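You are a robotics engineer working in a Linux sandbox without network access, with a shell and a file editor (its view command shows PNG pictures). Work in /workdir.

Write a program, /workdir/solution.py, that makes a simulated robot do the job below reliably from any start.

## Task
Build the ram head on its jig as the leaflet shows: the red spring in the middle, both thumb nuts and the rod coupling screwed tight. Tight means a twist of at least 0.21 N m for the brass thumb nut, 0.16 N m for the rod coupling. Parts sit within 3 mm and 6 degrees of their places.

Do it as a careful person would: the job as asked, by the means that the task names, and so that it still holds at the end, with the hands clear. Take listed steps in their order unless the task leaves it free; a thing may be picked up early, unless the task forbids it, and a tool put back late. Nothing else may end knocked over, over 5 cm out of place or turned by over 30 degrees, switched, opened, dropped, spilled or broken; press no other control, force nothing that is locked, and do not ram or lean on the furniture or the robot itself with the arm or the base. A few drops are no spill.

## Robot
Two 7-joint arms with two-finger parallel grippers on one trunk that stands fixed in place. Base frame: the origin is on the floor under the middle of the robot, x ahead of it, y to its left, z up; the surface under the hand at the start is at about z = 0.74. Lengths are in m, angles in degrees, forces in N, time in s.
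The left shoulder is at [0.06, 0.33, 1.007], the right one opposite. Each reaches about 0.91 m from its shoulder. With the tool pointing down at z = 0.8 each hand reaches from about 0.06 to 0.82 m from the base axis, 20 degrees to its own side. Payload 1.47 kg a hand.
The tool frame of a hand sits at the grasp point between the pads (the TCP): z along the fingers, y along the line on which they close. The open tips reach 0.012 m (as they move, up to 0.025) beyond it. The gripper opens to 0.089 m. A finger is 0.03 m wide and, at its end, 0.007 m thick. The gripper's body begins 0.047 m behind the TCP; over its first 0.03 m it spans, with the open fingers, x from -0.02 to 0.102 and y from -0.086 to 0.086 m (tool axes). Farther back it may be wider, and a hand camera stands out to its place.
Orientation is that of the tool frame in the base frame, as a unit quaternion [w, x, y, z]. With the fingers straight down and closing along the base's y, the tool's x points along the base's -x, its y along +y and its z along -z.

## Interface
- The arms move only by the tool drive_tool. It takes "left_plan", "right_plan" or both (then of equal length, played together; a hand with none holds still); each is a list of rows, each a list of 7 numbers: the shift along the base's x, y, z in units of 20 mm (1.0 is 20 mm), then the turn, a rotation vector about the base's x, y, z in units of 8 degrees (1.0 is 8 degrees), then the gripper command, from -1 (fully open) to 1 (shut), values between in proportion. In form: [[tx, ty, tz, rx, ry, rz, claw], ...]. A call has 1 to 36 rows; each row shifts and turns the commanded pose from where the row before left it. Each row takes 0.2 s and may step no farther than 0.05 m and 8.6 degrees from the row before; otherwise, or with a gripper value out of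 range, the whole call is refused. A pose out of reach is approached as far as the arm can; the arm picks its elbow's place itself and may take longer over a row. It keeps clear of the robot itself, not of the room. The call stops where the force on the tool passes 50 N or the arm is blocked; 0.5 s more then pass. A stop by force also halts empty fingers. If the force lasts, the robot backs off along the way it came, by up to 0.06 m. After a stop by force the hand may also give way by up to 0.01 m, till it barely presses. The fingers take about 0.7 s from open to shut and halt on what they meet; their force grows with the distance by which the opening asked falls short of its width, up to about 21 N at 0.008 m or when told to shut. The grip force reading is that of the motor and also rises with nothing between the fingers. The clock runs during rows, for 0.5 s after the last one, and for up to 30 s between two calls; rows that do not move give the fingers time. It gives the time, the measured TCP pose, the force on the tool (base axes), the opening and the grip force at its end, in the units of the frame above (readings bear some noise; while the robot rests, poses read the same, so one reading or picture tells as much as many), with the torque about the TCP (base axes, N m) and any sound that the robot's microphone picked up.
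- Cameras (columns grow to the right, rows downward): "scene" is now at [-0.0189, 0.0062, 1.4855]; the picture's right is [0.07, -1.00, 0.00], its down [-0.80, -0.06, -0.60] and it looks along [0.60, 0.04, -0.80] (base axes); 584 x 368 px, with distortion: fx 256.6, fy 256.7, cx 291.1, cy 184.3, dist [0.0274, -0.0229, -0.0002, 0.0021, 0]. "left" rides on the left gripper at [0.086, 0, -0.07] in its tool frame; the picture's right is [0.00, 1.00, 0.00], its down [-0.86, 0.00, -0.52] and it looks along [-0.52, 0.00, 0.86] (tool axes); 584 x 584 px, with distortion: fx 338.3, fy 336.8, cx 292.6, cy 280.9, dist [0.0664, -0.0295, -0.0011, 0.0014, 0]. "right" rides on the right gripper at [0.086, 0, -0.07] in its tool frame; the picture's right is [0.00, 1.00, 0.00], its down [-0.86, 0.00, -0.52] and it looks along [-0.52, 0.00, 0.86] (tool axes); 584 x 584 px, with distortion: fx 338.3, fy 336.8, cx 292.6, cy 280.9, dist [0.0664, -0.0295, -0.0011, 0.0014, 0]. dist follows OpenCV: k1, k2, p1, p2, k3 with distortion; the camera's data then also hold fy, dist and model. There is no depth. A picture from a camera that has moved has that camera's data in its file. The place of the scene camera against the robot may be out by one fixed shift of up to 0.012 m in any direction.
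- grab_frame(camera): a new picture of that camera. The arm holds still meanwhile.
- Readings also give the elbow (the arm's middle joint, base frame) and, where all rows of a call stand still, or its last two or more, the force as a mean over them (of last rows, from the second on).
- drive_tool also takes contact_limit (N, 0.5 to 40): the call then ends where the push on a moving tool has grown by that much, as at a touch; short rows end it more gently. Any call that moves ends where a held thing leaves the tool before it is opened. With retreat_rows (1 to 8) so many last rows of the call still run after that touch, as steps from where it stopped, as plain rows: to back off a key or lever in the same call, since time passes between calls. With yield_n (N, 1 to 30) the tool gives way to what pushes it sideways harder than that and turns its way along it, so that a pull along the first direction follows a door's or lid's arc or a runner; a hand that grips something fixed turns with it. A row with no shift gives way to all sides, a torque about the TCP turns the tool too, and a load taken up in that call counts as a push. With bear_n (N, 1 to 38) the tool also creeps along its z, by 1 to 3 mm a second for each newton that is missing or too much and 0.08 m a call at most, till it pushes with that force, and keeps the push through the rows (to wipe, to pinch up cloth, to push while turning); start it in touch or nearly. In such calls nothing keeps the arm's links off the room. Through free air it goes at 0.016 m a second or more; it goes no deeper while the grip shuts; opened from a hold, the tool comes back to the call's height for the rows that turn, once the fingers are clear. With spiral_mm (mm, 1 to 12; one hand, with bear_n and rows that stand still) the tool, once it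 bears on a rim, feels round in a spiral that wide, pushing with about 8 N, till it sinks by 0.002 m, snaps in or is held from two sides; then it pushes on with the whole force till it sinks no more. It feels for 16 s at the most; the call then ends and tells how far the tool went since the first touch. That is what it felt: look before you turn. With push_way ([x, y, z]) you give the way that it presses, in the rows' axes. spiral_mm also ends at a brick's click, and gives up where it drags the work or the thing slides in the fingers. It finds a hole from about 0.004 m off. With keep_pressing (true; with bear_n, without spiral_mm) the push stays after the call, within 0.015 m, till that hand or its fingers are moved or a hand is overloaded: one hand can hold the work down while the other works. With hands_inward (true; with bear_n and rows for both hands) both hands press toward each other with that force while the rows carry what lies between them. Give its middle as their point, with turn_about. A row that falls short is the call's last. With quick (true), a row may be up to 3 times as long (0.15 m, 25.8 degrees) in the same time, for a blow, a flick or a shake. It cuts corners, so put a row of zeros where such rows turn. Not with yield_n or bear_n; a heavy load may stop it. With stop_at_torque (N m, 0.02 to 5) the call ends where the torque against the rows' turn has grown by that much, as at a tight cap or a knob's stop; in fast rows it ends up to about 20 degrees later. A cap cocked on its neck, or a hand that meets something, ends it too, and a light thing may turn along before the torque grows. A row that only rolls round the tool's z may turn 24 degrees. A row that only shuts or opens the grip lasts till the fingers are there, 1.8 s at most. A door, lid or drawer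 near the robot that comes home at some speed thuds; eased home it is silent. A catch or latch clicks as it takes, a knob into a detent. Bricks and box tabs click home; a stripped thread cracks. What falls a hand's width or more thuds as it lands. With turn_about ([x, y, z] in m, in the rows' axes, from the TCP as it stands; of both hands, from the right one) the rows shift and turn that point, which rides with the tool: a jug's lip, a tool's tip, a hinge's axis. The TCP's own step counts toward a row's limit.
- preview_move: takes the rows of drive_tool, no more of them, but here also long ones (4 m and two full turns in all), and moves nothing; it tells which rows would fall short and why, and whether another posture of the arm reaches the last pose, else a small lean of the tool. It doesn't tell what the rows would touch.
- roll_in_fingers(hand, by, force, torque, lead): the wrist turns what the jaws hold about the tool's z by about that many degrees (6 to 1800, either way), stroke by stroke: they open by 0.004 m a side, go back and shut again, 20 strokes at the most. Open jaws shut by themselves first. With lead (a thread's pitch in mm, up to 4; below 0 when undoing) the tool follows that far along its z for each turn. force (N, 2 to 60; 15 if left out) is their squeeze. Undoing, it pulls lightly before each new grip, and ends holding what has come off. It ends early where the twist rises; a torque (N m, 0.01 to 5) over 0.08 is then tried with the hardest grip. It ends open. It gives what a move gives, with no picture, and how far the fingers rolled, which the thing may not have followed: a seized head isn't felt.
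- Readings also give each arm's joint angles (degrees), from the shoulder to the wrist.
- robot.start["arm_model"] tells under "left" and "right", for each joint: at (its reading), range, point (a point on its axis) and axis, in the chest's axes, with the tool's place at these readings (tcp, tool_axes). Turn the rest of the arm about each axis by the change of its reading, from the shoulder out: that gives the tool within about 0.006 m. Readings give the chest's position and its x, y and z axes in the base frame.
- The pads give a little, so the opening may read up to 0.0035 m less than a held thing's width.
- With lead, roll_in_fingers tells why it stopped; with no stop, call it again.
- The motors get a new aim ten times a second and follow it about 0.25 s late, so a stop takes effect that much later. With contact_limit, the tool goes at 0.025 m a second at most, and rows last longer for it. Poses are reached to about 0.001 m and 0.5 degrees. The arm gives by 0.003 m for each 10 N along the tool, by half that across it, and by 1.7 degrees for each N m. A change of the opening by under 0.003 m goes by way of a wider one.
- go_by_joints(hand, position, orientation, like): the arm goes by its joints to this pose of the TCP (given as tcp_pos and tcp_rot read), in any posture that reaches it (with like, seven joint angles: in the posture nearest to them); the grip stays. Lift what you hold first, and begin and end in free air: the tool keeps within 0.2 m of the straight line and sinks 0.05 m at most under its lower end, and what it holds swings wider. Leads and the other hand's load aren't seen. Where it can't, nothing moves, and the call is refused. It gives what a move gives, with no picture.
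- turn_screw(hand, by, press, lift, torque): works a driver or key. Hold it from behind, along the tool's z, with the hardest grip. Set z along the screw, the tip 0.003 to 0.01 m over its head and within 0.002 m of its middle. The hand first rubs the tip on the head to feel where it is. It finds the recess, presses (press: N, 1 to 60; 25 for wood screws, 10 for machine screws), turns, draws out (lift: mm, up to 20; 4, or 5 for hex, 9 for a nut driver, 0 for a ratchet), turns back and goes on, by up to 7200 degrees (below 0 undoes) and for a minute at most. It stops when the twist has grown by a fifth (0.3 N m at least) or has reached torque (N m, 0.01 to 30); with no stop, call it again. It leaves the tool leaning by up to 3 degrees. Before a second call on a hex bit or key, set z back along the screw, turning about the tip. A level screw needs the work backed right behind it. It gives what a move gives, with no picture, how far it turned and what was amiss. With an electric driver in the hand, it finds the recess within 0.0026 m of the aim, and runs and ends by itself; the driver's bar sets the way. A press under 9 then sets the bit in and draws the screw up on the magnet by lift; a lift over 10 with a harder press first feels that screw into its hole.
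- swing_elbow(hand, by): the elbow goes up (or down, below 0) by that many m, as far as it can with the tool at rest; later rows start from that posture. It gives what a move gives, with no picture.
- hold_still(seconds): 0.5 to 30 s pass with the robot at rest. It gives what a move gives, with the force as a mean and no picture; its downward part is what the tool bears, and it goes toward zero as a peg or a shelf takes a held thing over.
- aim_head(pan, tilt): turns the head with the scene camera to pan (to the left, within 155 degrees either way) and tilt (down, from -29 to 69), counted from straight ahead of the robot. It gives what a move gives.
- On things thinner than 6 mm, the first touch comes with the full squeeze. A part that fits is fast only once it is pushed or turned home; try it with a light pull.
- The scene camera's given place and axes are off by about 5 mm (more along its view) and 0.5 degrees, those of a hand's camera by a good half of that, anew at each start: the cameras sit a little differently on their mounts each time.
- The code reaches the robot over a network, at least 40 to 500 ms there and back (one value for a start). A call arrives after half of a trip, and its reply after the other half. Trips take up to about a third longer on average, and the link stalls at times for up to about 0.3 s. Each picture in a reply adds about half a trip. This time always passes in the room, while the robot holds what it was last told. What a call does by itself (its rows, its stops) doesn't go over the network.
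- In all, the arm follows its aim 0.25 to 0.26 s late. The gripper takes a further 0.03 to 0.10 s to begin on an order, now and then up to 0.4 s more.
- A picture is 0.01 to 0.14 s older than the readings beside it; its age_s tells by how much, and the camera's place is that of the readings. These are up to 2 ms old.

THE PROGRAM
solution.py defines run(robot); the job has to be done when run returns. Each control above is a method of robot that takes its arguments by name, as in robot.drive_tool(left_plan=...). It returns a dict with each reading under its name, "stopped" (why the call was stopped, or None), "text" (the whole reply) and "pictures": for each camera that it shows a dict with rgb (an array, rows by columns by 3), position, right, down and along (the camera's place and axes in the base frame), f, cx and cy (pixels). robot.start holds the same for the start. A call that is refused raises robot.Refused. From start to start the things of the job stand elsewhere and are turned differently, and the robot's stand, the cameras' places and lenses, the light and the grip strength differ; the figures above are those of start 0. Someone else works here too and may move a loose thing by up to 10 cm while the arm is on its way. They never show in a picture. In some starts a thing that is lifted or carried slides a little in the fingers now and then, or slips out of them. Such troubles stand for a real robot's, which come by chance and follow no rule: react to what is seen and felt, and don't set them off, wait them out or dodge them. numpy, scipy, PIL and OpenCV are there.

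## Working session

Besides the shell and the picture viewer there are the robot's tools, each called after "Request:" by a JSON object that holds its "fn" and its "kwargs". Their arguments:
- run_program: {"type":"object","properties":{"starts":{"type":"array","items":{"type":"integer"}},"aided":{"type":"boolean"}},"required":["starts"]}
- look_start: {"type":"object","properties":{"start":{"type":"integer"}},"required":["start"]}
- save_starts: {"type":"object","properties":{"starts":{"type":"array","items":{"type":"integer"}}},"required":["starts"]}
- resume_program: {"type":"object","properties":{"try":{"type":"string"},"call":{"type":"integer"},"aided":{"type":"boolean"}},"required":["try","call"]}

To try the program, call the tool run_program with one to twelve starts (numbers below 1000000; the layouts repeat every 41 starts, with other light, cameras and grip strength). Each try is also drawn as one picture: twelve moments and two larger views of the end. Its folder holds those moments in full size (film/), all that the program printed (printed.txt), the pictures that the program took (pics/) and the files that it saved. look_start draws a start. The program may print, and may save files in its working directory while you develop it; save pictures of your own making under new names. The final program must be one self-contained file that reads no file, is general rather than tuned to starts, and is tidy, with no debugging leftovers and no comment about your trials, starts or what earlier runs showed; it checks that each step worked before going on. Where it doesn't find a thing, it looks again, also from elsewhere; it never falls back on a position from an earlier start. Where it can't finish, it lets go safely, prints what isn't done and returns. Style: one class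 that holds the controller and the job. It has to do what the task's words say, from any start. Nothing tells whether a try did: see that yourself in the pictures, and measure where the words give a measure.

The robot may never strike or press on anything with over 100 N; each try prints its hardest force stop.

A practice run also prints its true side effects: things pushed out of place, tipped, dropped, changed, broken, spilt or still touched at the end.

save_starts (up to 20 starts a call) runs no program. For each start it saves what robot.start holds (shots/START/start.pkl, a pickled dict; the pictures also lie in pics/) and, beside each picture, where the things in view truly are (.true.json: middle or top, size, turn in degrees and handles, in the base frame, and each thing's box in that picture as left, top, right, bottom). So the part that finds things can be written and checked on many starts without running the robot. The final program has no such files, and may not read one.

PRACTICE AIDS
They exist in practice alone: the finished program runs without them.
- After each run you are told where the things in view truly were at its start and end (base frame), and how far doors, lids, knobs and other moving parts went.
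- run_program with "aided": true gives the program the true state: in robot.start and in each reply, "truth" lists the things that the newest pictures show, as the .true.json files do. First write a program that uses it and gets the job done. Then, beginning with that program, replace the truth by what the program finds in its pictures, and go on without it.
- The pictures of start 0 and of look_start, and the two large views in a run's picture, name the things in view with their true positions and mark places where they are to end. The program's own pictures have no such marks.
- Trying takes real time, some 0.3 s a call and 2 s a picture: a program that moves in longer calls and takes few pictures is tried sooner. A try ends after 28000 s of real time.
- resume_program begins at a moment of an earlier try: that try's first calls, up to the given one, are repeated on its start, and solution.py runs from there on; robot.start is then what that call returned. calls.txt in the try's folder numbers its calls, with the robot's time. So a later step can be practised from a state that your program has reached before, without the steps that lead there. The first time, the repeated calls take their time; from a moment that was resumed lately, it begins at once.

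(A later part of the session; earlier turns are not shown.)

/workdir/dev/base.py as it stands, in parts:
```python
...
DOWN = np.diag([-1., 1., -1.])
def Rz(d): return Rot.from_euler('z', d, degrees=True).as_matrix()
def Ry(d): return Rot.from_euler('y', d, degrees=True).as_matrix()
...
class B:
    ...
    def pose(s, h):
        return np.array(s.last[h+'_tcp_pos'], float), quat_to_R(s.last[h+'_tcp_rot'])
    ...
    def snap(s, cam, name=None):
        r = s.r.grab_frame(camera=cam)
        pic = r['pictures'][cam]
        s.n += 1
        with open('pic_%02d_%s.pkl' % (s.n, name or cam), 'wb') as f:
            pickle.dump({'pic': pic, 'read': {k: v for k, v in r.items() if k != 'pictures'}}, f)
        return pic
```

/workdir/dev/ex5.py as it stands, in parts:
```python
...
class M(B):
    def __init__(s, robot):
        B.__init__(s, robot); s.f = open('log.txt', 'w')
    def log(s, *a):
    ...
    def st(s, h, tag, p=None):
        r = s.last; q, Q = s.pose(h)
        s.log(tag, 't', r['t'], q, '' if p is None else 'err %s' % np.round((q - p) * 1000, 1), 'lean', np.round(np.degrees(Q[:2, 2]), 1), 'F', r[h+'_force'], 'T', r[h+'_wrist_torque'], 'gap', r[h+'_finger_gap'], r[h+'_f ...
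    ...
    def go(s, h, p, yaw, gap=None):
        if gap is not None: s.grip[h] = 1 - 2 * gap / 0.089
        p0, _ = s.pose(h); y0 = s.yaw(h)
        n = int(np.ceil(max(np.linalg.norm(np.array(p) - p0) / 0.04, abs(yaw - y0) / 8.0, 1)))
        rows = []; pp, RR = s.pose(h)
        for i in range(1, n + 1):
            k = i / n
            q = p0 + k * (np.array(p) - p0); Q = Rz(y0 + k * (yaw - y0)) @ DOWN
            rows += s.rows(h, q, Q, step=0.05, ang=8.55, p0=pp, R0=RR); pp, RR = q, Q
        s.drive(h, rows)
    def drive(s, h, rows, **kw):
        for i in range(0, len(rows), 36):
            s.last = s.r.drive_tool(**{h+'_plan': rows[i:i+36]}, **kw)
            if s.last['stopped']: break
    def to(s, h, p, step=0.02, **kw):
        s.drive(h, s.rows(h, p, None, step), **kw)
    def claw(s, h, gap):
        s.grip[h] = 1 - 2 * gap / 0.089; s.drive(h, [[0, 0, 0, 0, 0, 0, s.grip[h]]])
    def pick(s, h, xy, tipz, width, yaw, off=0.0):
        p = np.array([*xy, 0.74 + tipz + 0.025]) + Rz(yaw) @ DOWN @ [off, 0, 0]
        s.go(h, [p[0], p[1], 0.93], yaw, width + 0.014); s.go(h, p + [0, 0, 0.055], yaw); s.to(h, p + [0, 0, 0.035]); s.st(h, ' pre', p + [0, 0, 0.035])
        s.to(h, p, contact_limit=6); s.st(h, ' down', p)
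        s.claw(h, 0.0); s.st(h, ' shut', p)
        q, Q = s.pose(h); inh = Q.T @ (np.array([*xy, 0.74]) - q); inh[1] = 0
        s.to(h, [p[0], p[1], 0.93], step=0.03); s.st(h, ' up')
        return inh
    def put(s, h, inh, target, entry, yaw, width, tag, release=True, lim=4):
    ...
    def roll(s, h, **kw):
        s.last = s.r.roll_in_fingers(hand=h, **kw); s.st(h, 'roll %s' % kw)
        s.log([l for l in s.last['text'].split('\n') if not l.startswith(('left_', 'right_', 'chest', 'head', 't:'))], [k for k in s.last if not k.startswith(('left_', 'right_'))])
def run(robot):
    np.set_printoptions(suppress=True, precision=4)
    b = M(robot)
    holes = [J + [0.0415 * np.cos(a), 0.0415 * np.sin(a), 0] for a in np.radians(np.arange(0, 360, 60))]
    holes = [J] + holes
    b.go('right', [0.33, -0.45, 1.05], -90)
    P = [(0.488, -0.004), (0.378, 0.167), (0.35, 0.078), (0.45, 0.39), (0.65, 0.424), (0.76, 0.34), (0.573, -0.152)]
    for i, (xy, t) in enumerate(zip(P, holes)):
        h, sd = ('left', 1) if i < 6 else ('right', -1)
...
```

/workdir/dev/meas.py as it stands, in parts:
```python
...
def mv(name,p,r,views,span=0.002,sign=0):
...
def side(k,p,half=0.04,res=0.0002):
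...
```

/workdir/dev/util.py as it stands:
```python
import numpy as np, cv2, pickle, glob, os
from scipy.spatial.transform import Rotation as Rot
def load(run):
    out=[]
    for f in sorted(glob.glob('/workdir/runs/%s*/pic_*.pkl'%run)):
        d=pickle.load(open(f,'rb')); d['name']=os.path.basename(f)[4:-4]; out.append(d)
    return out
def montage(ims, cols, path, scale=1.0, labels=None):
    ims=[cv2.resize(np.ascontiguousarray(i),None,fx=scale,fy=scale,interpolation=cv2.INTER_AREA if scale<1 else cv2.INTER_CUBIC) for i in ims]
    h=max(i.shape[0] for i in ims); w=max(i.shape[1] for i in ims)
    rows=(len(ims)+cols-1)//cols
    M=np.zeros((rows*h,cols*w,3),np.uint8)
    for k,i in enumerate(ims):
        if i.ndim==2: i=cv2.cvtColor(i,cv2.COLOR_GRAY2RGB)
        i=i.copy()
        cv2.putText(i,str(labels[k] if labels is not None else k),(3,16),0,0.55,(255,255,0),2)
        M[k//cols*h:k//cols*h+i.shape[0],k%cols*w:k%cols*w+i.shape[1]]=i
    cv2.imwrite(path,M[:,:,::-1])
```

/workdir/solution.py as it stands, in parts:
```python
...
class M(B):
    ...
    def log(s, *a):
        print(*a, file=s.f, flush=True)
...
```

View /workdir/pics/m.png

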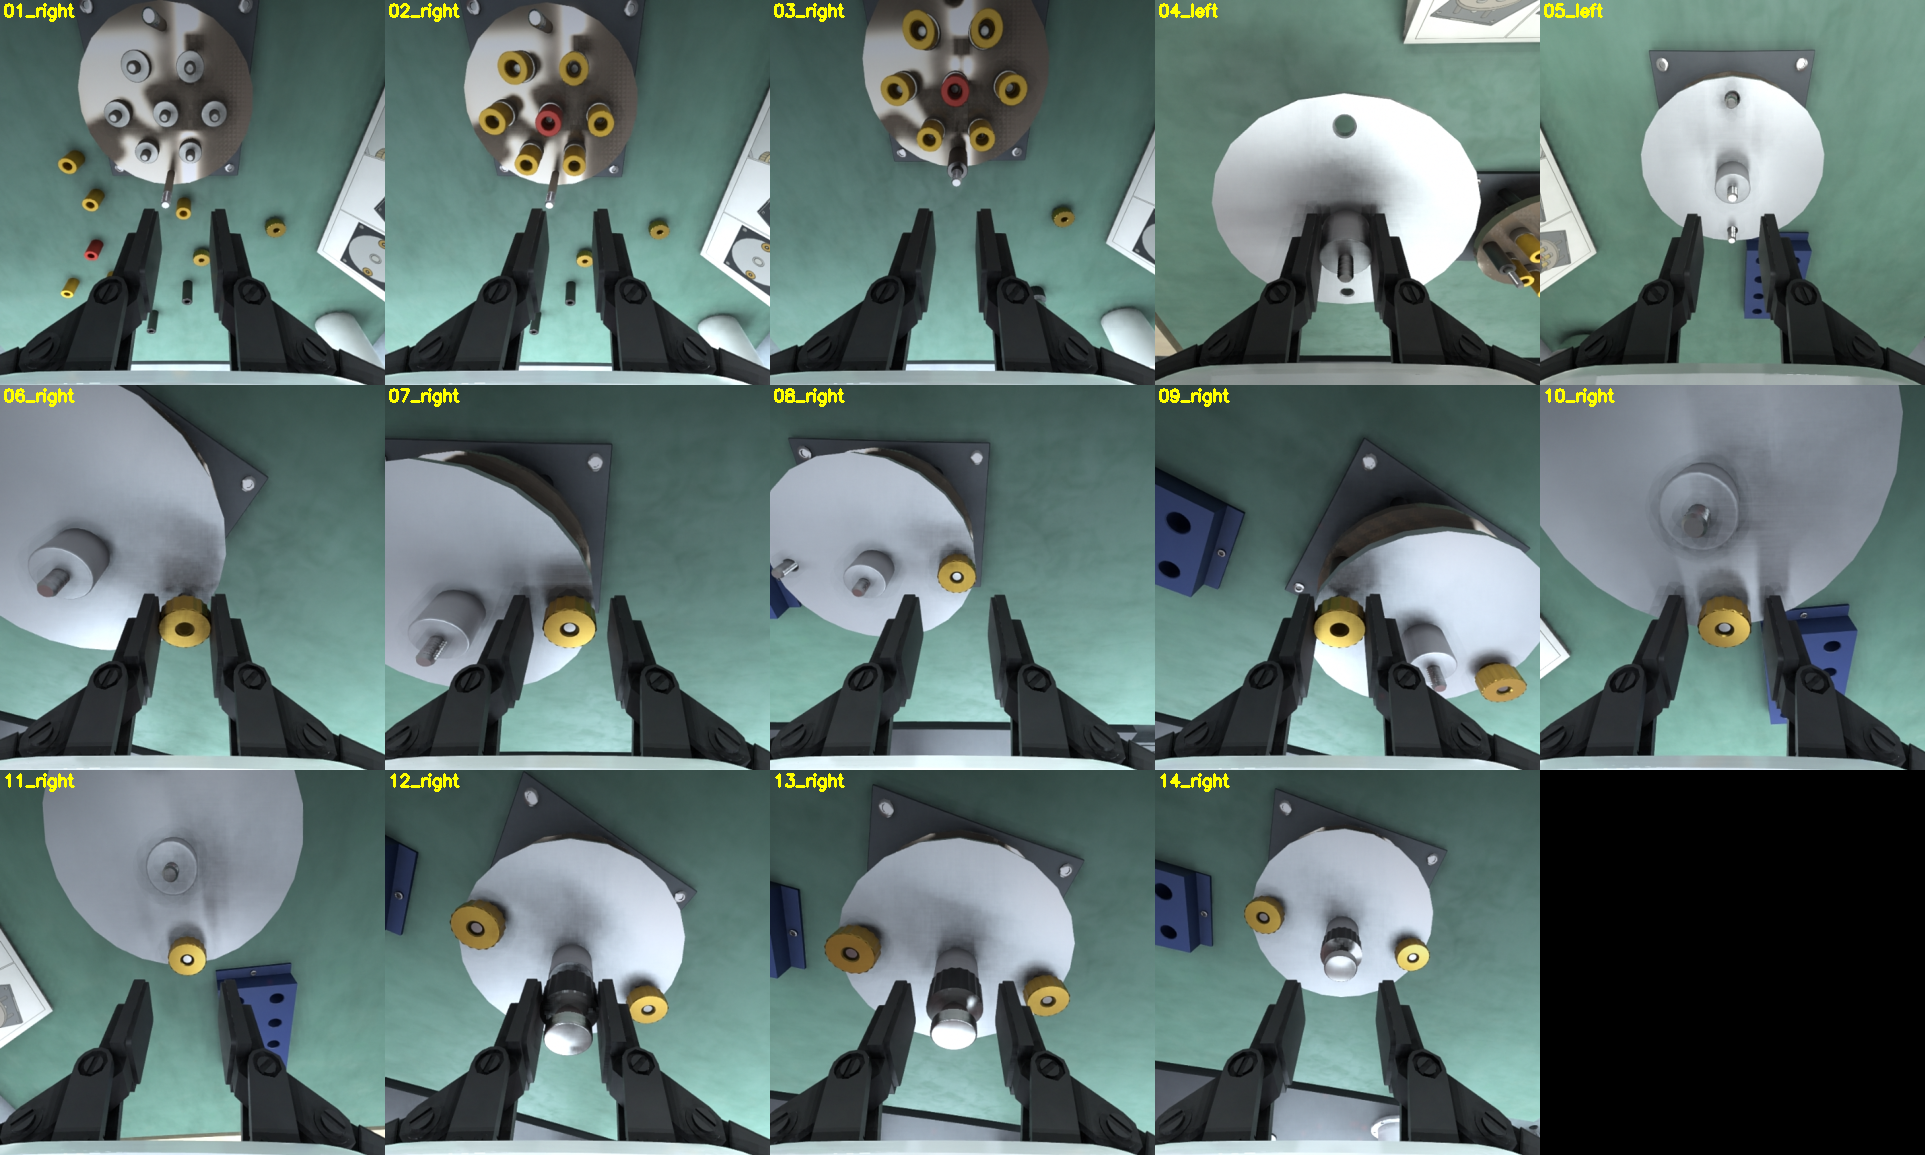

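```bash
cd /workdir && python3 - <<'EOF'
s=open('dev/ex5.py').read()
head=s[:s.index('def run(robot):')]
head=head.replace("Q = Rz(y0 + k * (yaw - y0)) @ DOWN","Q = Rz(y0 + k * (yaw - y0)) @ Ry(s.tilt) @ DOWN").replace("B.__init__(s, robot);","B.__init__(s, robot); s.tilt = 0;").replace("+ Rz(yaw) @ DOWN @ [off, 0, 0]","+ Rz(yaw) @ DOWN @ [off + 0.02 * np.sin(np.radians(s.tilt)), 0, 0]")
open('dev/mech.py','w').write(head)
EOF
cat > dev/ex6.py <<'EOF'
def run(robot):
    np.set_printoptions(suppress=True, precision=4)
    b = M(robot); h = 'right'
    def hold(tag, t=1.0):
        b.last = robot.hold_still(seconds=t); b.st(h, tag + ' J7 %.1f' % b.last[h + '_joint angles'][6])
    def twist(deg, n=1, **kw):
        ax = b.pose(h)[1][:, 2]
        b.drive(h, [[0, 0, 0, *map(float, ax * deg / 8 / n), b.grip[h]]] * n, **kw)
    def probe():
        for i in range(3): hold('free')
        b.claw(h, 0.0); hold('shut')
        for i in range(10):
            twist(2.0); b.st(h, ' tw'); hold('  held')
        twist(30, 10); b.st(h, ' tw30'); hold('  held')
        b.claw(h, 0.04); hold('open')
    for xy, t, w, tip, tilt in (((0.645, -0.2691), J + [0, -0.062, 0.1095], 0.0266, 0.004, 4), ((0.7405, -0.3841), J + [0, 0, 0.129], 0.03, 0.004, 4)):
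        b.tilt = tilt
        inh = b.pick(h, xy, tip, w, -157)
        b.put(h, inh, t - [0, 0, 0.012], t[2], -157, w, 'nut', release=False); hold('on')
        for k in range(5):
            b.roll(h, by=1800, lead=1.25, torque=0.25, force=60)
            if b.last['stopped']: break
        b.grip[h] = 1 - 2 * b.last[h + '_finger_gap'] / 0.089
        probe(); b.snap(h)
        b.to(h, b.pose(h)[0] + [0, 0, 0.05]); b.snap(h); b.to(h, [*b.pose(h)[0][:2], 0.95])
EOF
cat dev/base.py dev/mech.py dev/ex6.py > solution.py
```

```text
(no output)
```

Request:
{"fn": "resume_program", "kwargs": {"try": "runs/007_start0", "call": 249, "aided": true}}

```text
start 0: the program ran to its end; ended at 776 s after 94 calls; force stops 0; side effects: none; picture: runs/008_start0/film.png
truly, at the start (base frame, m): ram punch middle [0.378, 0.167, 0.77], turned 39.0 degrees; red spring middle [0.48, -0.247, 0.752], turned -73.0 degrees; ram punch middle [0.76, 0.34, 0.77], turned -134.0 degrees; yellow spring middle [0.419, -0.339, 0.752], turned -77.0 degrees; ram punch middle [0.35, 0.078, 0.77], turned -73.0 degrees; yellow spring middle [0.62, -0.168, 0.752], turned -89.0 degrees; ram punch middle [0.573, -0.152, 0.77], turned -156.0 degrees; yellow spring middle [0.501, -0.153, 0.752], turned -85.0 degrees; ram punch middle [0.45, 0.39, 0.77], turned -47.0 degrees; yellow spring middle [0.492, -0.323, 0.752], turned -111.0 degrees; ram punch middle [0.488, -0.004, 0.77], turned 3.0 degrees; yellow spring middle [0.489, -0.098, 0.752], turned -97.0 degrees; ram punch middle [0.65, 0.424, 0.77], turned -135.0 degrees; yellow spring middle [0.562, -0.273, 0.752], turned 54.0 degrees; ram back plate middle [0.732, 0.213, 0.76], turned -179.0 degrees; spacer sleeve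 middle [0.553, -0.44, 0.758], turned -83.0 degrees
truly, at the end (base frame, m): ram punch middle [0.651, -0.029, 0.783], turned 39.0 degrees; ram punch middle [0.589, -0.065, 0.783], turned -133.0 degrees; ram punch middle [0.631, 0.006, 0.783], turned -72.0 degrees; yellow spring middle [0.631, 0.006, 0.814], turned -83.0 degrees; ram punch middle [0.63, -0.065, 0.783], turned -156.0 degrees; yellow spring middle [0.589, 0.006, 0.814], turned -79.0 degrees; ram punch middle [0.589, 0.006, 0.783], turned -48.0 degrees; ram punch middle [0.61, -0.03, 0.783], turned 3.0 degrees; yellow spring middle [0.588, -0.065, 0.814], turned -95.0 degrees; ram punch middle [0.568, -0.029, 0.783], turned -135.0 degrees; ram back plate middle [0.61, -0.029, 0.848], turned 89.0 degrees; brass thumb nut middle [0.752, -0.206, 0.748], turned 125.0 degrees; brass thumb nut middle [0.645, -0.073, 0.843], turned 133.0 degrees; rod coupling middle [0.61, -0.029, 0.874], turned 117.0 degrees; ram head leaflet middle [0.924, -0.05, 0.873], turned -90.0 degrees
```

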